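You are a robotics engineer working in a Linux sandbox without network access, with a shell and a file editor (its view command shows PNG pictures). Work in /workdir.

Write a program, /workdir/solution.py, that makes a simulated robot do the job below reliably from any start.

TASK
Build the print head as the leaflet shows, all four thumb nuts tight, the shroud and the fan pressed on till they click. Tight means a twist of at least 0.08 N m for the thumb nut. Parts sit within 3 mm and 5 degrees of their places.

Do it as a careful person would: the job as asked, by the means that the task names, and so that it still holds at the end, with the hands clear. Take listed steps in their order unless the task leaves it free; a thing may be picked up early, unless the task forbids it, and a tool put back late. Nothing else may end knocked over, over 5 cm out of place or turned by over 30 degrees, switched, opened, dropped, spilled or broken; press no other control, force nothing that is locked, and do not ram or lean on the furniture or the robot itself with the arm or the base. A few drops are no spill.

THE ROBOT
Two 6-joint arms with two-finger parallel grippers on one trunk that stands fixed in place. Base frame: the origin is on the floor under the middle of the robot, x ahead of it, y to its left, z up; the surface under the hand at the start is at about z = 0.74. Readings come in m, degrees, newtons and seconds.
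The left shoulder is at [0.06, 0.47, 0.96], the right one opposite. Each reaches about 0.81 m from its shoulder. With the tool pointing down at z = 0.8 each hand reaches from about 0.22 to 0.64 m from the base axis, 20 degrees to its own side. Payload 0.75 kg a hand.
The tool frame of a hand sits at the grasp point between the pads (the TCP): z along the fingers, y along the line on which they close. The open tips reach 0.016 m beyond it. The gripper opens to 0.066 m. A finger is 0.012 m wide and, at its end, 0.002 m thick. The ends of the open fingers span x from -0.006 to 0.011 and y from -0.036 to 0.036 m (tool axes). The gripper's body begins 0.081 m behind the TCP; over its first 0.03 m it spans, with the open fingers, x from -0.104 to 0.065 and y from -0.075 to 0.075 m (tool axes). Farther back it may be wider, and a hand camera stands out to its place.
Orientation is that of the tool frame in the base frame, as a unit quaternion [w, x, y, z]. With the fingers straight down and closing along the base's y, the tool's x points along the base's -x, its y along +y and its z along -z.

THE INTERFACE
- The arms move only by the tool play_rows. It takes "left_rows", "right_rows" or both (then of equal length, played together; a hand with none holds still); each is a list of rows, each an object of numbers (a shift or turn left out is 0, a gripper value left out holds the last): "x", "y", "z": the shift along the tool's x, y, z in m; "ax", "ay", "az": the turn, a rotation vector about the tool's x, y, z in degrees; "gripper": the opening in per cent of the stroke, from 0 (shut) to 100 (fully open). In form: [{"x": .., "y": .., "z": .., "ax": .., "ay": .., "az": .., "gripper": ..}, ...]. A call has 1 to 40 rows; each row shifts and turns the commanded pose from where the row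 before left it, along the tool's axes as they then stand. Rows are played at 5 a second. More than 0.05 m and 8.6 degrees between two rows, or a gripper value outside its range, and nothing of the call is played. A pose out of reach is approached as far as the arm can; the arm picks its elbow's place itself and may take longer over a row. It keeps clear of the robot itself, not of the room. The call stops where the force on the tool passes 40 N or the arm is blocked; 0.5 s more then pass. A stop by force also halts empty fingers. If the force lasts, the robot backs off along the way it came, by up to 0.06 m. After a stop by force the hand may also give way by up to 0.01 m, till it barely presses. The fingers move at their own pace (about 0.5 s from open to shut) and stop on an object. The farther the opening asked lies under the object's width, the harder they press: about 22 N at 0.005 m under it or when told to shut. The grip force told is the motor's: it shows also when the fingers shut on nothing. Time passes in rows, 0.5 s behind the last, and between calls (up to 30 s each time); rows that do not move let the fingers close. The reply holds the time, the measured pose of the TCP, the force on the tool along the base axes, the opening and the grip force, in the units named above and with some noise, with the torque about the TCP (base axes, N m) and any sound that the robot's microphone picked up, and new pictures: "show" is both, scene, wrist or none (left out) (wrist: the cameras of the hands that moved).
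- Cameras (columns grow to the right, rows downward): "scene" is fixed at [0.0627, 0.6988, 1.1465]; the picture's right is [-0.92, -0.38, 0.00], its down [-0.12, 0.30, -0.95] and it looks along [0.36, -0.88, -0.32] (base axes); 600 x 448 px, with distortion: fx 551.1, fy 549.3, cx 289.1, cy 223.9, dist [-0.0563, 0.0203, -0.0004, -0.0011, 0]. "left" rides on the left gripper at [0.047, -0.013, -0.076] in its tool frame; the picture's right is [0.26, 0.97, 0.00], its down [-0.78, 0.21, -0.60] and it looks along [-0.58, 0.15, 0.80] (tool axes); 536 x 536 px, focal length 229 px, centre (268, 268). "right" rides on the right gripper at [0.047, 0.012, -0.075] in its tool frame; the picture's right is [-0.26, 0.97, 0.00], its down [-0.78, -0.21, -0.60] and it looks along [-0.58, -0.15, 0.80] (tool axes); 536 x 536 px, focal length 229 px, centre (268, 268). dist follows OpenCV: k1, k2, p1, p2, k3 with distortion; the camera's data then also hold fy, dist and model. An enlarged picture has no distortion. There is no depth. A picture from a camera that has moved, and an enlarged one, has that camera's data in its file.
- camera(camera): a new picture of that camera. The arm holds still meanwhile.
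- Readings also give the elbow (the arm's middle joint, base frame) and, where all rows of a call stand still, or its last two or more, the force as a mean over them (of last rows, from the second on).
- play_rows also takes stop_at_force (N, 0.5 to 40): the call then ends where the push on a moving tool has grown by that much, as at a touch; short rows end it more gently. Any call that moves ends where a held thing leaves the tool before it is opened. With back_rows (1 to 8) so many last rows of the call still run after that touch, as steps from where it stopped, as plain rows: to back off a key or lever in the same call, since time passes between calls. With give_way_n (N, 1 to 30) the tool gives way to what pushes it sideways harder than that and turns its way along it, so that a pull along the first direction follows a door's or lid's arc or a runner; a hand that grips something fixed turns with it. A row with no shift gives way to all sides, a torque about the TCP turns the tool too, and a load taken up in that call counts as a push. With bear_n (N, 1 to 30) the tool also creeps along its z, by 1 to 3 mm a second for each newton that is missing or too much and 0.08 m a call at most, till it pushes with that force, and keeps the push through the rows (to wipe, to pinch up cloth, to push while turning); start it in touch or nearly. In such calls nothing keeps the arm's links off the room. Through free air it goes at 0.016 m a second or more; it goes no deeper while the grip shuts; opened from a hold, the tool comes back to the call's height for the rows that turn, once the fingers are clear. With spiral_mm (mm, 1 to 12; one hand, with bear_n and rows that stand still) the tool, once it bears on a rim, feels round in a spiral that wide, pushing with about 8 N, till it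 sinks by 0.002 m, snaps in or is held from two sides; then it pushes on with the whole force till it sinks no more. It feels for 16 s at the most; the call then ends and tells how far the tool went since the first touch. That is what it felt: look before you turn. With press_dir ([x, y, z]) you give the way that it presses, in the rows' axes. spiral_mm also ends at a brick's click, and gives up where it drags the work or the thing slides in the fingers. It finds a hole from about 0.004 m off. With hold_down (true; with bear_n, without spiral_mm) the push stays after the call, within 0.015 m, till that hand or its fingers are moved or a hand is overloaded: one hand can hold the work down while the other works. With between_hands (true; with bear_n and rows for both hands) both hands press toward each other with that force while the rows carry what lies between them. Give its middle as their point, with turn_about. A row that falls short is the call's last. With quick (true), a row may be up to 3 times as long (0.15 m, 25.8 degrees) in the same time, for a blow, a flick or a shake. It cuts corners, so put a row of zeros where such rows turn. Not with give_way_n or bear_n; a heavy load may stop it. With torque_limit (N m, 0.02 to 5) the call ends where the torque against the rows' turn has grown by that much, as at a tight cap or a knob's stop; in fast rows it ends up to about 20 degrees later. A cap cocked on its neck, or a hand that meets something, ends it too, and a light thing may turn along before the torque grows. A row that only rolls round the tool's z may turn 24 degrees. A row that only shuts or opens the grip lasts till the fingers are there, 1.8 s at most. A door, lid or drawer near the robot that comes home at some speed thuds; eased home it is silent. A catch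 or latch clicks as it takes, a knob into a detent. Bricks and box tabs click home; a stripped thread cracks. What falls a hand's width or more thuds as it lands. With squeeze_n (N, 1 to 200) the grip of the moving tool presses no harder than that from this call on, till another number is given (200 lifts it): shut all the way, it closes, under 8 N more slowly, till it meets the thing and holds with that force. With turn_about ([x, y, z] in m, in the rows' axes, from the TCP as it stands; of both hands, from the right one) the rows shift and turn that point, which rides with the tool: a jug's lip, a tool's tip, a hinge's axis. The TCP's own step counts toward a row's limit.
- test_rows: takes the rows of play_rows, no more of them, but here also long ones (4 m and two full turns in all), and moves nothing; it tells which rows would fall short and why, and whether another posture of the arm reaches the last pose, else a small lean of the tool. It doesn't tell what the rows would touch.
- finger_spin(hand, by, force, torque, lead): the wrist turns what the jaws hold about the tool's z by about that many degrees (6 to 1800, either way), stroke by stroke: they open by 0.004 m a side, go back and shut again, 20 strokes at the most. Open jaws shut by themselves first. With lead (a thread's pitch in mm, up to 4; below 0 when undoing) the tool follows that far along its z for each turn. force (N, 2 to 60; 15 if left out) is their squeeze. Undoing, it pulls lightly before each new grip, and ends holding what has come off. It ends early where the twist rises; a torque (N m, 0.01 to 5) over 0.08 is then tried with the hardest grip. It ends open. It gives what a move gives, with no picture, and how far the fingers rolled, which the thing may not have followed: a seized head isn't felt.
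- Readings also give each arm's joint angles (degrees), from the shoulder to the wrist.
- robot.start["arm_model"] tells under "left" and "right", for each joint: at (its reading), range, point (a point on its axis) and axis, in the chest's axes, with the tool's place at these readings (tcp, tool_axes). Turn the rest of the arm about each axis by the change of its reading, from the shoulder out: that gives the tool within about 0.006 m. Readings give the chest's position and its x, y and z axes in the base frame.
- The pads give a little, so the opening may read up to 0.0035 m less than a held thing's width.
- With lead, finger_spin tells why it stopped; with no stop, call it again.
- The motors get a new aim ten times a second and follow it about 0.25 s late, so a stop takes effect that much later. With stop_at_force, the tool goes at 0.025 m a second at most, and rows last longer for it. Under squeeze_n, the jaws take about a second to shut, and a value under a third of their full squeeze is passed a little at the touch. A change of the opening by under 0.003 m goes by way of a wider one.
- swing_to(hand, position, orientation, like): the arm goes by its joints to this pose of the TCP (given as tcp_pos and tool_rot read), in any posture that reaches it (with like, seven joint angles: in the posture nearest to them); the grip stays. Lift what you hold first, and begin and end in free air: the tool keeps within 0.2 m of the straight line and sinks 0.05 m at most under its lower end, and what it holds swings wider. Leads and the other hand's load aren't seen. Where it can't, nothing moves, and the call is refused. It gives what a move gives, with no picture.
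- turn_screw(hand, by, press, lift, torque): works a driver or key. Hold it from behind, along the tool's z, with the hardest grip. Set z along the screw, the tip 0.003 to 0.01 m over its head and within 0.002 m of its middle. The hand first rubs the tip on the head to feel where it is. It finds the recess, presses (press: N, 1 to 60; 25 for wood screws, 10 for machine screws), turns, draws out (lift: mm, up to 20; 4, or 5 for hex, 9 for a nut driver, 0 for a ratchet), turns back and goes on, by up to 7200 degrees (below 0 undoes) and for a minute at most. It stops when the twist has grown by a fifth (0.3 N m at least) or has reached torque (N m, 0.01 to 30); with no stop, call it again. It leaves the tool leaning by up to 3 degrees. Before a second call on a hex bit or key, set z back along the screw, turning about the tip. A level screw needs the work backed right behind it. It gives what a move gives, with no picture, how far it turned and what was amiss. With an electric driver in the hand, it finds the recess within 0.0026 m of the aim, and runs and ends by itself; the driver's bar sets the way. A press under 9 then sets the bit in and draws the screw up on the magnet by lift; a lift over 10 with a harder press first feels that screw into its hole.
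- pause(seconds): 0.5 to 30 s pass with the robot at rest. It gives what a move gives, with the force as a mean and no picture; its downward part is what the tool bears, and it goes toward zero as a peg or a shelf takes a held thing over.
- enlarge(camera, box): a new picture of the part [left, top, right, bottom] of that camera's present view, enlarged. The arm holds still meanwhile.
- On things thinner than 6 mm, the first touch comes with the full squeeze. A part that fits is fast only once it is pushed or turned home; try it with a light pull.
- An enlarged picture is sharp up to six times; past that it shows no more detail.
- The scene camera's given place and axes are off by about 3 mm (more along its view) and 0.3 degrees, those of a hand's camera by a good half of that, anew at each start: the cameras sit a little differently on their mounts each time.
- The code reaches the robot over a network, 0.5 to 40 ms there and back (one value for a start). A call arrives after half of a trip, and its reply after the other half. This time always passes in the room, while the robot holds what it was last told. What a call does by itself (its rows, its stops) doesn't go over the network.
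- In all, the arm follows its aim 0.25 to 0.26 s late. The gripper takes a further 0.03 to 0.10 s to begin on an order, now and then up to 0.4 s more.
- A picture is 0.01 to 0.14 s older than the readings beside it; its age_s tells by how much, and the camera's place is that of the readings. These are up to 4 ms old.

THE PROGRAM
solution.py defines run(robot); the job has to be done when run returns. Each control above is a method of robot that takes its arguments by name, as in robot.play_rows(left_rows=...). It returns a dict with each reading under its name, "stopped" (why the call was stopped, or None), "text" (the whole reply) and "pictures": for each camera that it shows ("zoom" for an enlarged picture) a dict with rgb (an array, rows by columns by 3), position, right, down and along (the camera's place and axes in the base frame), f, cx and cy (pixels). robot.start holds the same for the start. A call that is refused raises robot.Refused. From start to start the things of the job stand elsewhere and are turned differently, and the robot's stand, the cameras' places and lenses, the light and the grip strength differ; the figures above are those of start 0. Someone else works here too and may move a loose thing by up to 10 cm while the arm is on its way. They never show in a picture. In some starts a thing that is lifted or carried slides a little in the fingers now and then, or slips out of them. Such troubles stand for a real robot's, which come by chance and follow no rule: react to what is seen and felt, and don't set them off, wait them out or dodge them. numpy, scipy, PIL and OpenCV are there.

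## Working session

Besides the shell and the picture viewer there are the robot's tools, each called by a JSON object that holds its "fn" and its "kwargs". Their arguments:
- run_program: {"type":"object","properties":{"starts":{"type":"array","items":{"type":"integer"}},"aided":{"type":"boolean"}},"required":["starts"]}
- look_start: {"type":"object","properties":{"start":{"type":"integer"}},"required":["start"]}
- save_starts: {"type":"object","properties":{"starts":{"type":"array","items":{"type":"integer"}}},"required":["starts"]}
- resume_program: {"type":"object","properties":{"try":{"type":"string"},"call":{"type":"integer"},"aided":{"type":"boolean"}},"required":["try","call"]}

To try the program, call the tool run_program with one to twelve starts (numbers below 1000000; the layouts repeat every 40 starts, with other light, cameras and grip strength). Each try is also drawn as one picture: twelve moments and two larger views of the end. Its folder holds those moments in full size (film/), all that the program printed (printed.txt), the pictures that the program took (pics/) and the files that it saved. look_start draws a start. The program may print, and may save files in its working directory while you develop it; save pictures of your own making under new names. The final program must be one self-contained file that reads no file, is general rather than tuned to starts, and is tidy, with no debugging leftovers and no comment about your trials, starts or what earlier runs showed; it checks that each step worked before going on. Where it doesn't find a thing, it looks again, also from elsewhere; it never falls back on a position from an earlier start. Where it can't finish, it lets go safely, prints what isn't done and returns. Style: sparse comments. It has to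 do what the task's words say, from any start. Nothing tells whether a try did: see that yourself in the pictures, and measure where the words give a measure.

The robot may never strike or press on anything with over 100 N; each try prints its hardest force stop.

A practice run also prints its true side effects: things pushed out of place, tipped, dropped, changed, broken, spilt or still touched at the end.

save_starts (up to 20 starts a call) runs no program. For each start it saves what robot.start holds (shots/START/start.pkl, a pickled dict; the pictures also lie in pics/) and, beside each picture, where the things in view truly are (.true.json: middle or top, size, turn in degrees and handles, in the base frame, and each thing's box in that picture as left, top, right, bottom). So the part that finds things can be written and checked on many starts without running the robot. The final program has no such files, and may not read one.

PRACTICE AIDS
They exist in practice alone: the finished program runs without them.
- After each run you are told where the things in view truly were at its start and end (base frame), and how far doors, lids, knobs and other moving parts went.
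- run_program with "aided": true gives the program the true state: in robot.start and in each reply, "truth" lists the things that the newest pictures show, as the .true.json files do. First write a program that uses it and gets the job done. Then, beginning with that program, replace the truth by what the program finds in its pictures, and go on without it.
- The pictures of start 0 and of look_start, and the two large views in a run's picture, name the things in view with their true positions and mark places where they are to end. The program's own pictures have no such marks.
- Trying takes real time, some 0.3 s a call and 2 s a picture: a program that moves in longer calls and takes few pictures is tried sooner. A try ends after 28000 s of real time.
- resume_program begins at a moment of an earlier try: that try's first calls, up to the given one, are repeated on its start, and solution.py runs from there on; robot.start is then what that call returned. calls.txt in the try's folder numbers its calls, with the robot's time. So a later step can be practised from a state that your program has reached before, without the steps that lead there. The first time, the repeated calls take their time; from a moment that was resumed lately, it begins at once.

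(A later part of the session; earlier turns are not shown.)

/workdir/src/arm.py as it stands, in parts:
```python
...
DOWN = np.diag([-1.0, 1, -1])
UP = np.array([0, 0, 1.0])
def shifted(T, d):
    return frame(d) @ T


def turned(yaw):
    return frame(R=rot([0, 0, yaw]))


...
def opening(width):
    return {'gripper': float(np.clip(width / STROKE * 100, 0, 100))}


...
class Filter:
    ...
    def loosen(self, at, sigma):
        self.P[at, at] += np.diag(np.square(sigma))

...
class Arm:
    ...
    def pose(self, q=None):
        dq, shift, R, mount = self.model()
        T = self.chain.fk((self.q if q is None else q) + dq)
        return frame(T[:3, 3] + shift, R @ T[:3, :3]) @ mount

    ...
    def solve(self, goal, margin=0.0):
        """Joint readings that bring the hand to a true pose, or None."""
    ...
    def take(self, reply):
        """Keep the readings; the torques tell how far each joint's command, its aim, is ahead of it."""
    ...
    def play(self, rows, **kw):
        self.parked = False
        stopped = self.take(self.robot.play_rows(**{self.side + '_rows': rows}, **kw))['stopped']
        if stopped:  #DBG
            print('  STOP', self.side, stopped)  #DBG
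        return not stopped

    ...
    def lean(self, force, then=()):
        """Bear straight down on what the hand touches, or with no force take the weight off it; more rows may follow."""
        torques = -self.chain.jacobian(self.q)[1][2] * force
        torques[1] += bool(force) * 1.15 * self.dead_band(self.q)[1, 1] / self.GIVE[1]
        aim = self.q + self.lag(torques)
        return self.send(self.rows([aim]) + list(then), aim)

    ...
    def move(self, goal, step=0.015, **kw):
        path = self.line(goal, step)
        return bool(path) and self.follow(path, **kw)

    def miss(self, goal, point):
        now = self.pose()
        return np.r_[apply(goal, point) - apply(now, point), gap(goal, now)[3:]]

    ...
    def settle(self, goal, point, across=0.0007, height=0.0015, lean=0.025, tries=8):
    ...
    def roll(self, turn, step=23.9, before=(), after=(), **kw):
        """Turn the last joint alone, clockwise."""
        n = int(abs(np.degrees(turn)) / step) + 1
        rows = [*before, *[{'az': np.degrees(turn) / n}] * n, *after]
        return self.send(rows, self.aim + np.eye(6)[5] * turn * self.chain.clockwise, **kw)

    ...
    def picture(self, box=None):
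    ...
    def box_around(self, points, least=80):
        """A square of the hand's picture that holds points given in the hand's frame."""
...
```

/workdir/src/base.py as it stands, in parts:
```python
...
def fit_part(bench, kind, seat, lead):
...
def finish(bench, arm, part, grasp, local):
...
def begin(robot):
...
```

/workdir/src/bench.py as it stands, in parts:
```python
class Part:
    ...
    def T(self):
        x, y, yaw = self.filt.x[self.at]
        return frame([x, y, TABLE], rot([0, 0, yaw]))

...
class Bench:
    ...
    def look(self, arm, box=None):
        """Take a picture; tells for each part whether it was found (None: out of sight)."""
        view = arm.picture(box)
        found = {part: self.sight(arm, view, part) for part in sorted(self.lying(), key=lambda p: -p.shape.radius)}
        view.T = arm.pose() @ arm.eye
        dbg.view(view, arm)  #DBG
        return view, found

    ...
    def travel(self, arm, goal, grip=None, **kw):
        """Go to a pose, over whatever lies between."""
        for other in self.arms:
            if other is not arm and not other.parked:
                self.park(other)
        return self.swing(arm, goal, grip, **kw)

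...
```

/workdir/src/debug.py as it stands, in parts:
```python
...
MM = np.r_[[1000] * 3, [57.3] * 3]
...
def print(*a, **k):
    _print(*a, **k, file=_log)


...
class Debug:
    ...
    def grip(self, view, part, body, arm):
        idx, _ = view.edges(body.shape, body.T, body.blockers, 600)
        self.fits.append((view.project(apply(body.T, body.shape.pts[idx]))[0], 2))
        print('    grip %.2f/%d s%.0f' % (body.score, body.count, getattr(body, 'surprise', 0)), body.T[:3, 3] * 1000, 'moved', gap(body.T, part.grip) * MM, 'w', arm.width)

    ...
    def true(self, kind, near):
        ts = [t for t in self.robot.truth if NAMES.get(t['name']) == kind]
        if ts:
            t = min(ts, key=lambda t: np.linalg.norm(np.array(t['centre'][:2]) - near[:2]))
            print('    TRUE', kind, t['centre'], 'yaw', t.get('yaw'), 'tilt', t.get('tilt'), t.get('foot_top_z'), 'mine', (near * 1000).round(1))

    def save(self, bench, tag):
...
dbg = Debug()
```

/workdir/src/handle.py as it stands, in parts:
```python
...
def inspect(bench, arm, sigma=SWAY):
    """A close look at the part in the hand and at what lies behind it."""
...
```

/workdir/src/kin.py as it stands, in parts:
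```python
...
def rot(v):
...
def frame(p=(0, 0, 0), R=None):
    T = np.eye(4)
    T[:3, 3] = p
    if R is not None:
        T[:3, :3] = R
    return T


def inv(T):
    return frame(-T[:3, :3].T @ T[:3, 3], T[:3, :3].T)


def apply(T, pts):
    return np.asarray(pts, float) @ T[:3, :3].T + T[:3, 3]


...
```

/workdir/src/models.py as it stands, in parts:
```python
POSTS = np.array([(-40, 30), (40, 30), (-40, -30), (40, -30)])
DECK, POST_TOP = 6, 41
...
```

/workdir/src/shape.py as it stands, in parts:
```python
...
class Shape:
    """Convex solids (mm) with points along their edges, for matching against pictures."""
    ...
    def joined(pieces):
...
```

```bash
cd /workdir; cat src/base.py src/t5.py src/debug.py tools/build.py; cat tools/ov.py
```

```text
def seed(bench, robot):
    for t in robot.truth:
        kind = NAMES.get(t['name'])
        if kind:
            p = Part(kind, bench.filt, frame([*t['centre'][:2], TABLE], rot([0, 0, np.radians(t['yaw'])])), [0.002, 0.002, 0.03 * (kind not in ROUND)])
            bench.parts.append(p)
    bench.plate = [p for p in bench.parts if p.kind == 'plate'][0]
    bench.pieces = [(SHAPES['plate'], np.eye(4))]
    for p in bench.parts:
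        bench.table.cover(outline(p, p.T))


def calibrate(bench):
    for arm in bench.arms:
        views = []
        for x, y, z, yaw, tilt in ((0.33, 0.14, 0.2, -0.6, -0.2), (0.38, 0.06, 0.12, -0.2, -0.1), (0.36, 0.1, 0.14, -1.7, 0), (0.42, 0.2, 0.18, 2.2, 0)):
            bench.travel(arm, frame([x, y * arm.sign, TABLE + z], rot([0, 0, yaw * arm.sign]) @ rot([0, -tilt, 0]) @ DOWN))
            if not views:
                views.append(arm.picture(arm.box_around(np.array([[0, 0.04, 0.016], [0, -0.04, 0.016], [0.02, 0.05, -0.02], [0.02, -0.05, -0.02]]))))
                arm.fit_fingers(views)
            view = bench.look(arm)[0]
            bench.table.see(view, arm.blockers())
        print(arm.side, bench.filt.x[arm.offsets] * 57.3, bench.filt.x[arm.shift] * 1000)
    cv2.imwrite('table.png', bench.table.bare[::-1, ::-1] * 255)


def relay(bench, part, plan):
    cost, arm, grasp, seat = plan
    print('== relay', part.kind, part.T[:2, 3], '->', seat[:2, 3], arm.side, 'cost %.1f' % cost, 'tilt', grasp.tilt)
    if pick(bench, arm, part, grasp):
        set_down(bench, arm, seat, grasp.width)
        return True
    print('PICK FAILED')


def site_plate(bench):
    plate = bench.plate
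    cost, T, blocking = plate_places(bench)[0]
    print('== site', cost, T[:2, 3], [p.kind for p in blocking])
    for part in blocking:
        relay(bench, part, plan_relay(bench, part, bench.arms, outline(plate, T)))
    relay(bench, plate, plan_move(bench, plate, T[None], 45, {}))


def fit_part(bench, kind, seat, lead):
    plate = bench.plate
    for _ in range(3):
        seats = np.array([plate.T @ seat @ turned(np.radians(a)) for a in TURNS[kind]])
        facing = lambda T: 0.5 * (1 - T[:, :2, 0] @ (plate.T[:2, 3] - seats[0, :2, 3]) / 0.05) * (kind in ROUND + ('hex',))
        t0, cache, best = time.time(), {}, None
        loose = [p for p in bench.lying() if p.kind == kind]
        for p in loose:
            plan = plan_move(bench, p, seats, STEEPEST[kind], cache, facing, best[0][0] if best else 9)
            best = (plan, p) if plan else best
        if best:
            break
        arm = min(bench.arms, key=lambda a: upright(a, seats[:1, :3, 3], 0.09)[0])
        plans = [(plan_relay(bench, p, [arm]), p) for p in loose]
        print('plan %.1f s' % (time.time() - t0))
        plan, p = min([o for o in plans if o[0]], key=lambda o: o[0][0])
        relay(bench, p, plan)
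    (cost, arm, grasp, place), part = best
    print('==', kind, part.T[:2, 3], arm.side, 'cost %.1f' % cost, 'tilt', grasp.tilt, 'plan %.1f s' % (time.time() - t0))
    local = inv(plate.T) @ place
    if not pick(bench, arm, part, grasp):
        raise RuntimeError('PICK FAILED')
    if lead and not insert(bench, arm, local, lead):
        raise RuntimeError('INSERT FAILED')
    return arm, part, grasp, local


def finish(bench, arm, part, grasp, local):
    release(bench, arm, grasp.width)
    bench.parts.remove(part)
    bench.pieces.append((part.shape, local))
    bench.plate.shape = Shape.joined(bench.pieces)
    arm.move(shifted(arm.pose(), UP * 0.04))
    bench.look(arm)
    dbg.true(part.kind, (bench.plate.T @ local)[:3, 3])
    dbg.true('plate', bench.plate.T[:3, 3])
    dbg.save(bench, part.kind)


STEPS = [('round', 0, 0), ('round', 1, 0), ('hex', 2, 0), ('hex', 3, 0)] + [('wheel', i, 9) for i in range(4)] + [('mount', None, 19)]


def begin(robot):
    robot = dbg.robot = Spy(robot)
    if STATE:
        bench = loads(zlib.decompress(base64.b64decode(STATE)))
        dbg.n = 500
        for arm in bench.arms:
            arm.robot = robot
        return bench
    bench = Bench(robot)
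    seed(bench, robot)
    calibrate(bench)
    dbg.save(bench, 'cal')
    site_plate(bench)
    dbg.save(bench, 'plate')
    return bench


def tr(bench, at):
    print('     T', [(t['centre'], t['yaw'], t['tilt']) for t in dbg.robot.truth
                     if t['name'] == 'carriage plate' or t['name'] == 'thumb nut' and np.linalg.norm(np.array(t['centre'][:2]) - at[:2]) < 0.02])


def nut(bench, post, light, hard):
    plate = bench.plate
    arm, part, grasp, seat = fit_part(bench, 'nut', frame(np.r_[POSTS[post], DECK + 27.5] / 1000), 0)
    lead = 0.0075
    END, up, turns = np.radians(168), 0.005, 0

    def goal(height=0.0):
        return shifted(plate.T @ seat, UP * height) @ inv(part.grip)

    q = arm.solve(goal(lead + 0.014))
    seat = seat @ turned(q[5] * arm.chain.clockwise + np.radians(160))
    bench.travel(arm, goal(lead + 0.014))
    bench.look(arm)
    inspect(bench, arm)
    arm.settle(goal(lead + 0.0035), part.grip[:3, 3], across=0.0012, height=0.002)
    bench.look(arm)
    arm.settle(goal(lead + 0.003), part.grip[:3, 3], across=0.0006, height=0.0022)
    arm.move(goal(lead - 0.004), 0.003)
    print('    in', arm.miss(goal(), part.grip[:3, 3]) * MM, 'press %.1f' % arm.press, arm.force)
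    bench.parts.remove(part)
    arm.held = None

    def where():
        return apply(inv(arm.pose()) @ plate.T @ seat, [0, 0, up]) * 1000

    def see():
        bench.filt.loosen(plate.at, [0.002, 0.002, 0.05])
        bench.look(arm)
        tr(bench, (plate.T @ seat)[:3, 3])
        print('    where', where(), arm.width)

    def steps(n):
        out = []
        for i in range(n):
            arm.roll(np.radians(3))
            out.append(arm.twist)
        print('    twist', np.array(out), '%.3f' % np.mean(out[1:]), 'press %.1f' % arm.press, arm.force, arm.width)

    for stroke in range(6):
        q0 = arm.wound
        arm.lean(light)
        p0 = arm.press
        free = arm.roll(END - arm.wound)
        turns += (arm.wound - q0) / 2 / np.pi
        up = max(0.005 - 0.0008 * turns, 0)
        print('  stroke', stroke, 'turns %.2f' % turns, 'twist %.3f' % arm.twist, 'press %.1f %.1f' % (p0, arm.press), 'w', arm.width, 'z %.1f' % (arm.pose()[2, 3] * 1000), 'clock', dbg.clock)
        plate.shape = Shape.joined(bench.pieces + [(part.shape, shifted(seat, UP * up))])
        arm.lean(0, [opening(0.024)])
        if stroke == 5:
            break
        arm.roll(-END - arm.wound, after=[opening(0)])
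        if arm.width < 0.015:
            print('EMPTY')
            return
    arm.move(shifted(arm.pose(), UP * 0.012), still=0)
    arm.roll(-END - arm.wound, after=[opening(0.013)])
    steps(5)
    see()
    x = arm.pose()[:3, 0]
    hold = lambda z: frame(apply(plate.T @ seat, [0, 0, up + 0.026 + z]), rot([0, 0, np.arctan2(-x[1], -x[0])]) @ DOWN)
    arm.settle(hold(0.0025), [0, 0, 0.016], across=0.0006, height=0.002, lean=0.012)
    arm.move(hold(-0.002), 0.003)
    print('    on top', where(), arm.press)
    arm.lean(15)
    print('    press %.1f' % arm.press, arm.force)
    arm.roll(np.radians(215), 16)
    see()
    steps(5)
    see()
    for f in (22, 30, 34):
        arm.lean(f)
        arm.lean(f + (f - arm.press) / 2)
        arm.roll(np.radians(15))
        steps(5)
        see()
    arm.lean(0)
    bench.pieces.append((part.shape, seat))
    plate.shape = Shape.joined(bench.pieces)
    bench.filt.loosen(plate.at, [0.002, 0.002, 0.05])
    arm.move(shifted(arm.pose(), UP * 0.025))
    bench.look(arm)
    view = arm.picture(arm.box_around(apply(inv(arm.pose()) @ plate.T @ seat, part.shape.corners), 90))
    dbg.view(view, arm)
    tr(bench, (plate.T @ seat)[:3, 3])
    dbg.save(bench, 'nut')


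def run(robot):
    bench = begin(robot)
    for arm in bench.arms:
        arm.aim = None
        arm.take(robot.start)
    plate = bench.plate
    bench.pieces = [(s, shifted(T, UP * 0.0003 * (i > 0))) for i, (s, T) in enumerate(bench.pieces)]
    plate.shape = Shape.joined(bench.pieces)
    bench.filt.loosen(plate.at, [0.003, 0.003, 0.03])
    bench.look(bench.arms[0])
    nut(bench, 1, 4, 14)


import pickle, time, base64, zlib
np.set_printoptions(precision=2, suppress=True, linewidth=200)
NAMES = {'carriage plate': 'plate', 'round spacer': 'round', 'hex spacer': 'hex', 'carriage wheel': 'wheel', 'thumb nut': 'nut',
         'hot end mount': 'mount', 'hot end': 'hotend', 'fan shroud': 'shroud', 'hot end fan': 'fan'}
MM = np.r_[[1000] * 3, [57.3] * 3]


_log = open('log.txt', 'w', buffering=1)
_print = print


def print(*a, **k):
    _print(*a, **k, file=_log)


class Spy:
    def __init__(self, robot):
        self.robot, self.start, self.Refused, self.calls, self.last = robot, robot.start, robot.Refused, 0, robot.start
        self.truth = robot.start.get('truth', [])

    def __getattr__(self, name):
        def call(**kw):
            r = getattr(self.robot, name)(**kw)
            self.calls += 1
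            self.last = r
            dbg.clock = r.get('clock', dbg.clock)
            if r.get('truth'):
                self.truth = r['truth']
            if r.get('sound') or 'sound' in r.get('text', '').lower():
                print('  SOUND', [l for l in r['text'].split('\n') if 'sound' in l.lower()])
            return r
        return call


class Debug:
    def __init__(self):
        self.n, self.fits, self.clock, self.notes, self.robot = 0, [], 0, [], None

    def fit(self, view, part, body, good, T):
        idx, _ = view.edges(body.shape, body.T, body.blockers, 600)
        if len(idx):
            self.fits.append((view.project(apply(body.T, body.shape.pts[idx]))[0], good))
        if body.count >= 16:
            self.notes.append('%s%s %.2f/%d s%.0f %s' % ('' if good else '!', part.kind, body.score, body.count, getattr(body, 'surprise', 0),
                                                      (gap(body.T, T)[:3] * 1000).round(1).tolist()))

    def grip(self, view, part, body, arm):
        idx, _ = view.edges(body.shape, body.T, body.blockers, 600)
        self.fits.append((view.project(apply(body.T, body.shape.pts[idx]))[0], 2))
        print('    grip %.2f/%d s%.0f' % (body.score, body.count, getattr(body, 'surprise', 0)), body.T[:3, 3] * 1000, 'moved', gap(body.T, part.grip) * MM, 'w', arm.width)

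    def view(self, view, arm):
        self.n += 1
        im = view.rgb[..., ::-1].copy()
        cv2.imwrite('r%03d.png' % self.n, im)
        pickle.dump(dict(f=view.f, c=view.c, T=view.T, eye=arm.eye, width=arm.width, side=arm.side, wood=view.wood, fits=self.fits,
                         held=arm.held and (arm.held.kind, arm.held.grip), truth=self.robot.truth, q=arm.q), open('r%03d.pkl' % self.n, 'wb'))
        print('   pic %d (call %d, %.0f s)' % (self.n, self.robot.calls, self.clock), '; '.join(self.notes[:5]), '+%d/%d' % (sum(n[0] != '!' for n in self.notes[5:]), len(self.notes[5:])))
        self.fits, self.notes = [], []

    def move(self, arm, before, path, aims, still, push):
        with open('moves.pkl', 'ab') as f:
            pickle.dump(dict(side=arm.side, q0=before[0], t0=before[1], path=np.array(path), aims=np.array(aims), q1=arm.q, t1=arm.torques, still=still, push=push,
                             r=arm.lever(arm.q), held=arm.held and arm.held.kind), f)

    def true(self, kind, near):
        ts = [t for t in self.robot.truth if NAMES.get(t['name']) == kind]
        if ts:
            t = min(ts, key=lambda t: np.linalg.norm(np.array(t['centre'][:2]) - near[:2]))
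            print('    TRUE', kind, t['centre'], 'yaw', t.get('yaw'), 'tilt', t.get('tilt'), t.get('foot_top_z'), 'mine', (near * 1000).round(1))

    def save(self, bench, tag):
        robots = [a.robot for a in bench.arms]
        for a in bench.arms:
            a.robot = None
        try:
            open('state_%03d_%s.pkl' % (self.robot.calls, tag), 'wb').write(dumps(bench))
        finally:
            for a, r in zip(bench.arms, robots):
                a.robot = r


def dumps(obj):
    import io
    class P(pickle.Pickler):
        def persistent_id(self, o):
            if isinstance(o, type) and globals().get(o.__name__) is o and o.__module__ == Debug.__module__:
                return ('class', o.__name__)
            for k, s in SHAPES.items():
                if o is s:
                    return ('shape', k)
            if isinstance(o, dict) and 'pictures' in o and 'arm_model' not in o and o['pictures']:
                o['pictures'] = {}
    f = io.BytesIO()
    P(f).dump(obj)
    return f.getvalue()


def loads(data):
    import io
    class U(pickle.Unpickler):
        def persistent_load(self, p):
            return globals()[p[1]] if p[0] == 'class' else SHAPES[p[1]]
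    return U(io.BytesIO(data)).load()


dbg = Debug()
"""build.py main [state.pkl] | build.py final"""
import sys,re,base64,zlib,os
main=sys.argv[1]
mods=[m for m in ['kin','shape','models','see','arm','plan','find','bench','handle'] if os.path.exists(f'/workdir/src/{m}.py')]
src=''.join(open(f'/workdir/src/{m}.py').read().rstrip('\n')+'\n' for m in mods)
if main=='final':
    src+=open('/workdir/src/job.py').read()
    src='\n'.join(l for l in src.split('\n') if not l.endswith('#DBG'))
else:
    src+=open('/workdir/src/debug.py').read()
    src+='\nSTATE = %r\n'%(base64.b64encode(zlib.compress(open(sys.argv[2],'rb').read())) if len(sys.argv)>2 else None)
    src+=open('/workdir/src/base.py').read() if main in('t5','t6','t7') else ''
    src+=open(f'/workdir/src/{main}.py').read()
compile(src,'solution.py','exec')
open('/workdir/solution.py','w').write(src)
print(len(src.split('\n')),'lines')
"""ov.py run cols width n n n ... : overlays"""
import sys; sys.path.insert(0,'/workdir/tools')
import cv2,pickle,numpy as np,glob
from mont import mont
def ov(d,n,w,g=.7,plain=False):
    im=cv2.imread(f'{d}/r{n:03d}.png'); m=pickle.load(open(f'{d}/r{n:03d}.pkl','rb'))
    s=w/im.shape[1]; im=cv2.resize((255*(im/255.)**g).astype(np.uint8),None,fx=s,fy=s,interpolation=cv2.INTER_CUBIC)
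    for uv,good in ([] if plain else m['fits']):
        for u,v in (uv+.5)*s-.5: cv2.circle(im,(int(u*16),int(v*16)),12,[(0,0,255),(0,255,0),(255,0,255)][int(good)],-1,cv2.LINE_AA,4)
    cv2.putText(im,str(n),(3,16),0,.6,(0,255,255),2)
    return im
if __name__=='__main__':
    d=glob.glob(f'/workdir/runs/{sys.argv[1]}*')[0]; w=int(sys.argv[3])
    mont([ov(d,int(n.rstrip('p')),w,plain=n.endswith('p')) for n in sys.argv[4:]],'/workdir/view/ov.png',int(sys.argv[2]),w)
```

```bash
cd /workdir; cat runs/023_start0/log.txt; ls runs/023_start0 runs/023_start0/film; cat runs/023_start0/calls.txt | tail -40 | cut -c1-250
```

```text
   pic 501 (call 1, 0 s) plate 0.75/400 s3 [0.3, -3.9, 0.5]; hotend 0.71/110 s0 [0.1, 0.0, -0.1]; fan 0.89/219 s0 [0.1, -0.3, -0.0]; nut 0.89/70 s0 [0.3, -1.1, -0.8]; nut 0.89/64 s0 [0.4, -0.8, -0.6] +0/0
== nut [ 0.36 -0.22] right cost 1.9 tilt 0 plan 0.3 s
   pic 502 (call 4, 428 s) shroud 0.72/249 s1 [0.9, 0.6, -0.3]; fan 0.96/97 s0 [-0.3, 0.2, 0.4]; nut 0.71/70 s2 [1.2, -0.1, -0.6]; nut 0.77/53 s0 [1.2, 0.1, -0.6]; nut 0.93/68 s0 [0.4, 0.1, -0.6] +1/1
    settle [ -3.24   2.15 -28.47   0.69   0.23   0.13]
    settle [-2.25  0.49  0.88  0.61 -0.01 -0.21]
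    settle [ 1.42  0.85  2.1   0.85 -0.44 -0.35]
   pic 503 (call 7, 430 s) shroud 0.74/199 s0 [0.3, -0.1, -0.0]; fan 0.95/37 s0 [0.1, 0.1, 0.0]; nut 0.66/70 s1 [1.1, 0.1, -0.5]; nut 0.72/20 s0 [0.4, 0.1, -0.2]; nut 0.96/68 s0 [0.3, 0.1, -0.5] +1/1
    settle [ 1.59 -0.01  0.85  0.1  -0.35  0.02]
    settle [ 1.83  0.09  1.66  0.14 -0.38  0.  ]
    settle [-1.92  1.97  0.13 -0.31  0.25  0.48]
    settle [-0.29 -0.18 -0.16 -0.56  0.13 -0.02]
    TRUE nut [0.362, -0.221, 0.745] yaw 172.0 tilt 0 [0.74, 0.75] mine [ 362.5 -221.5  740. ]
    closed 0.0187 [-0.28 -0.12 -0.23 -0.54  0.14  0.08]
   pic 504 (call 15, 443 s) plate 0.67/400 s1 [0.2, -0.1, 0.1]; fan 0.90/67 s0 [0.2, -0.0, 0.1] +0/0
    grip 0.84/60 s2 [ 0.1  -0.39 20.72] moved [-0.75 -0.35  0.96  0.14 -0.45  0.2 ] w 0.0187
   pic 505 (call 16, 443 s) plate 0.76/100 s3 [0.1, -0.1, -0.1] +0/0
    settle [ 1.54  1.54 -7.32  0.53 -0.32  0.71]
    settle [ 0.97  0.81  0.26  0.22 -0.18  0.26]
    settle [ 0.17  0.78  0.67  0.15 -0.11 -0.21]
   pic 506 (call 19, 446 s) plate 0.70/400 s1 [-0.1, 0.1, 0.1]; fan 0.89/46 s0 [-0.1, 0.2, -0.2] +0/0
    settle [ 0.07  0.85  0.15  0.15 -0.07 -0.24]
    settle [ 0.09  0.99  0.44  0.17 -0.12 -0.16]
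    settle [-0.03  1.61  1.74  0.27 -0.18  0.08]
    settle [-0.38 -0.81  2.05 -0.26  0.06 -0.09]
    settle [ 1.42  1.91  3.06  0.35 -0.31 -0.09]
    settle [ 0.24 -1.   -1.43 -0.12  0.07 -0.02]
    settle [ 0.07 -1.25 -2.44 -0.18  0.11 -0.02]
    settle [ 1.11  2.74  0.83  0.28 -0.   -0.03]
    settle [-0.06  2.04  3.06  0.12  0.21  0.45]
    in [-1.67 -1.76 -5.12 -0.26  0.26  0.12] press 0.6 [-5.05 -7.98  2.72]
  stroke 0 turns 0.91 twist 0.038 press 4.7 5.0 w 0.0187 z 799.2 clock 459.8
EMPTY
runs/023_start0:
calls.txt
film
film.png
log.txt
moves.pkl
pics
printed.txt
r501.pkl
r501.png
r502.pkl
r502.png
r503.pkl
r503.png
r504.pkl
r504.png
r505.pkl
r505.png
r506.pkl
r506.png
solution.py

runs/023_start0/film:
00_419s.png
01_419s.png
02_419s.png
03_443s.png
04_443s.png
05_443s.png
06_443s.png
07_443s.png
08_443s.png
09_465s.png
10_465s.png
11_465s.png
310 411.8 s camera
311 413.8 s play_rows
312 415.3 s play_rows
313 415.3 s camera
314 415.4 s enlarge
315 416.8 s play_rows
316 418.7 s play_rows
317 418.7 s camera
318 418.8 s camera
319 425.4 s play_rows
320 427.6 s play_rows
321 427.6 s camera
322 429.1 s play_rows
323 430.2 s play_rows
324 430.2 s camera
325 431.5 s play_rows
326 432.6 s play_rows
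327 433.7 s play_rows
328 434.8 s play_rows
329 435.7 s play_rows
330 436.4 s play_rows
331 443.0 s play_rows
332 443.0 s camera
333 443.2 s enlarge
334 444.4 s play_rows
335 445.5 s play_rows
336 445.5 s camera
337 446.7 s play_rows
338 447.8 s play_rows
339 448.9 s play_rows
340 450.0 s play_rows
341 451.1 s play_rows
342 452.2 s play_rows
343 453.3 s play_rows
344 454.4 s play_rows
345 455.8 s play_rows
346 456.5 s play_rows
347 459.8 s play_rows
348 461.1 s play_rows
349 465.4 s play_rows
```

View /workdir/start0/pics/000_scene.png

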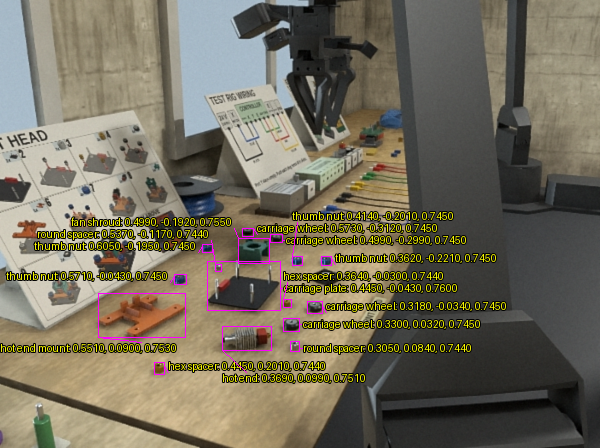

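```bash
cd /workdir; cat > src/t5.py <<'EOF'


def tr(bench, at):
    print('     T', [(t['centre'], t['yaw'], t['tilt']) for t in dbg.robot.truth
                     if t['name'] == 'carriage plate' or t['name'] == 'thumb nut' and np.linalg.norm(np.array(t['centre'][:2]) - at[:2]) < 0.02])


def nut(bench, post, light, hard):
    plate = bench.plate
    arm, part, grasp, seat = fit_part(bench, 'nut', frame(np.r_[POSTS[post], DECK + 27.5] / 1000), 0)
    lead = 0.0075
    END, up, turns = np.radians(168), 0.005, 0

    def goal(height=0.0):
        return shifted(plate.T @ seat, UP * height) @ inv(part.grip)

    q = arm.solve(goal(lead + 0.014))
    seat = seat @ turned(q[5] * arm.chain.clockwise + np.radians(160))
    bench.travel(arm, goal(lead + 0.014))
    for attempt in range(8):
        bench.look(arm)
        inspect(bench, arm)
        arm.settle(goal(lead + 0.0035), part.grip[:3, 3], across=0.0012, height=0.002)
        bench.look(arm)
        if not arm.settle(goal(lead + 0.003), part.grip[:3, 3], across=0.0006, height=0.0022):
            continue
        arm.move(goal(lead - 0.005), 0.003)
        e = arm.miss(goal(), part.grip[:3, 3])
        print('    in', e * MM, 'press %.1f' % arm.press, arm.force)
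        bench.filt.loosen(plate.at, [0.001, 0.001, 0.015])
        inspect(bench, arm)
        e = arm.miss(goal(), part.grip[:3, 3])
        print('    in', e * MM, 'press %.1f' % arm.press, arm.force)
        if np.hypot(*e[:2]) < 0.001 and -e[2] < 0.0058:
            break
        arm.move(goal(lead + 0.006))
    bench.parts.remove(part)
    arm.held = None

    def where():
        return apply(inv(arm.pose()) @ plate.T @ seat, [0, 0, up]) * 1000

    def see():
        bench.filt.loosen(plate.at, [0.002, 0.002, 0.05])
        bench.look(arm)
        tr(bench, (plate.T @ seat)[:3, 3])
        print('    where', where(), arm.width)

    def steps(n):
        out = []
        for i in range(n):
            arm.roll(np.radians(3))
            out.append(arm.twist)
        print('    twist', np.array(out), '%.3f' % np.mean(out[1:]), 'press %.1f' % arm.press, arm.force, arm.width)

    for stroke in range(6):
        q0 = arm.wound
        arm.lean(light)
        p0 = arm.press
        free = arm.roll(END - arm.wound)
        turns += (arm.wound - q0) / 2 / np.pi
        up = max(0.005 - 0.0008 * turns, 0)
        print('  stroke', stroke, 'turns %.2f' % turns, 'twist %.3f' % arm.twist, 'press %.1f %.1f' % (p0, arm.press), 'w', arm.width, 'z %.1f' % (arm.pose()[2, 3] * 1000), 'clock', dbg.clock)
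        plate.shape = Shape.joined(bench.pieces + [(part.shape, shifted(seat, UP * up))])
        arm.lean(0, [opening(0.026)])
        if stroke == 5:
            break
        arm.roll(-END - arm.wound, after=[opening(0)])
        if arm.width < 0.015:
            print('EMPTY')
            return
    arm.move(shifted(arm.pose(), UP * 0.012), still=0)
    arm.roll(-END - arm.wound, after=[opening(0.013)])
    steps(5)
    see()
    print('CALL', dbg.robot.calls)
    dbg.save(bench, 'spun')
    x = arm.pose()[:3, 0]
    hold = lambda z: frame(apply(plate.T @ seat, [0, 0, up + 0.026 + z]), rot([0, 0, np.arctan2(-x[1], -x[0])]) @ DOWN)
    arm.settle(hold(0.0025), [0, 0, 0.016], across=0.0006, height=0.002, lean=0.012)
    arm.move(hold(-0.002), 0.003)
    print('    on top', where(), arm.press)
    arm.lean(15)
    print('    press %.1f' % arm.press, arm.force)
    arm.roll(np.radians(215), 16)
    see()
    steps(5)
    see()
    for f in (22, 30, 34):
        arm.lean(f)
        arm.lean(f + (f - arm.press) / 2)
        arm.roll(np.radians(15))
        steps(5)
        see()
    arm.lean(0)
    bench.pieces.append((part.shape, seat))
    plate.shape = Shape.joined(bench.pieces)
    bench.filt.loosen(plate.at, [0.002, 0.002, 0.05])
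    arm.move(shifted(arm.pose(), UP * 0.025))
    bench.look(arm)
    view = arm.picture(arm.box_around(apply(inv(arm.pose()) @ plate.T @ seat, part.shape.corners), 90))
    dbg.view(view, arm)
    tr(bench, (plate.T @ seat)[:3, 3])
    dbg.save(bench, 'nut')


def push(bench, arm, part, local, top, width):
    plate = bench.plate
    x = arm.pose()[:3, 0]
    R = rot([0, 0, np.arctan2(-x[1], -x[0])]) @ DOWN
    hold = lambda z: frame(apply(plate.T @ local, [0, 0, top + 0.016 + z]) - R[:, 0] * 0.0035, R)
    arm.move(hold(0.012), grip=width)
    arm.settle(hold(0.004), [0, 0, 0.016], across=0.0015, height=0.003)
    for f in (6, 12, 18, 24, 28):
        ok = arm.play([{}] * 3, bear_n=f)
        print('    bear', f, ok, arm.miss(hold(0), [0, 0, 0.016]) * MM, 'press %.1f' % arm.press, arm.force, dbg.clock)
        print(dbg.robot.last['text'][-300:])
        print({k: v for k, v in dbg.robot.last.items() if k not in ('pictures', 'truth', 'text') and not k.startswith(('left', 'right', 'chest'))})
    arm.lean(0)
    arm.move(shifted(arm.pose(), UP * 0.03))
    bench.filt.loosen(plate.at, [0.002, 0.002, 0.05])
    bench.look(arm)
    dbg.true(part.kind, (bench.plate.T @ local)[:3, 3])
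    dbg.true('plate', bench.plate.T[:3, 3])
    dbg.save(bench, part.kind + 'pressed')


def run(robot):
    bench = begin(robot)
    for arm in bench.arms:
        arm.aim = None
        arm.take(robot.start)
    plate = bench.plate
    bench.pieces = [(s, shifted(T, UP * 0.0003 * (i > 0))) for i, (s, T) in enumerate(bench.pieces)]
    plate.shape = Shape.joined(bench.pieces)
    bench.filt.loosen(plate.at, [0.003, 0.003, 0.03])
    bench.look(bench.arms[0])
    nut(bench, 1, 4, 14)
    finish(bench, *fit_part(bench, 'hotend', frame([0, 0.003, (DECK + 27.3) / 1000]), 0.012))
    for kind, z, lead, top, width in (('shroud', 27.3, 0.010, 0.026, 0.034), ('fan', 53.3, 0.005, 0.010, 0.010)):
        arm, part, grasp, local = fit_part(bench, kind, frame([0, 0, (DECK + z) / 1000]), lead)
        finish(bench, arm, part, grasp, local)
        push(bench, arm, part, local, top, width)
EOF
python3 tools/build.py t5 runs/015_start0/state_317_mount.pkl
```

```text
1627 lines
```

{"fn": "resume_program", "kwargs": {"try": "015_start0", "call": 317, "aided": true}}

```text
start 0: the program crashed; ended at 619 s after 178 calls; force stops 0; side effects: none; picture: runs/024_start0/film.png
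truly, at the start (base frame, m): carriage plate middle [0.445, -0.043, 0.76], turned -86.0 degrees; round spacer middle [0.537, -0.117, 0.744], turned 172.0 degrees; carriage wheel middle [0.318, -0.034, 0.745], turned -101.0 degrees; round spacer middle [0.305, 0.084, 0.744], turned -10.0 degrees; carriage wheel middle [0.33, 0.032, 0.745], turned 40.0 degrees; hex spacer middle [0.445, 0.201, 0.744], turned -169.0 degrees; carriage wheel middle [0.573, -0.312, 0.745], turned 93.0 degrees; hex spacer middle [0.364, -0.03, 0.744], turned -70.0 degrees; carriage wheel middle [0.499, -0.299, 0.745], turned 24.0 degrees; hot end mount middle [0.551, 0.09, 0.753], turned -101.0 degrees; hot end middle [0.369, 0.099, 0.751], turned -56.0 degrees; thumb nut middle [0.571, -0.043, 0.745], turned 142.0 degrees; thumb nut middle [0.605, -0.195, 0.745], turned 30.0 degrees; thumb nut middle [0.362, -0.221, 0.745], turned 172.0 degrees; thumb nut middle [0.414, -0.201, 0.745], turned -3.0 degrees; fan shroud middle [0.499, -0.192, 0.755], turned 91.0 degrees
truly, at the end (base frame, m): carriage plate middle [0.341, -0.097, 0.76], turned 72.0 degrees; round spacer middle [0.325, -0.05, 0.75], turned -77.0 degrees; carriage wheel middle [0.325, -0.05, 0.76], turned -77.0 degrees; round spacer middle [0.301, -0.126, 0.75], turned -124.0 degrees; carriage wheel middle [0.301, -0.126, 0.76], turned -50.0 degrees; hex spacer middle [0.382, -0.068, 0.75], turned -79.0 degrees; carriage wheel middle [0.382, -0.069, 0.76], turned 56.0 degrees; hex spacer middle [0.358, -0.144, 0.75], turned 144.0 degrees; carriage wheel middle [0.358, -0.144, 0.76], turned -92.0 degrees; hot end mount middle [0.341, -0.097, 0.778], turned 72.0 degrees; hot end middle [0.286, -0.018, 0.751], turned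 -86.0 degrees; thumb nut middle [0.571, -0.043, 0.745], turned 142.0 degrees; thumb nut middle [0.605, -0.195, 0.745], turned 30.0 degrees; thumb nut middle [0.325, -0.05, 0.782], turned -84.0 degrees; thumb nut middle [0.414, -0.201, 0.745], turned -3.0 degrees; fan shroud middle [0.286, -0.014, 0.755], turned 94.0 degrees
Traceback (most recent call last):
  File "solution.py", line 1624, in run
    arm, part, grasp, local = fit_part(bench, kind, frame([0, 0, (DECK + z) / 1000]), lead)
                              ~~~~~~~~^^^^^^^^^^^^^^^^^^^^^^^^^^^^^^^^^^^^^^^^^^^^^^^^^^^^^
  File "solution.py", line 1446, in fit_part
    raise RuntimeError('PICK FAILED')
RuntimeError: PICK FAILED
```

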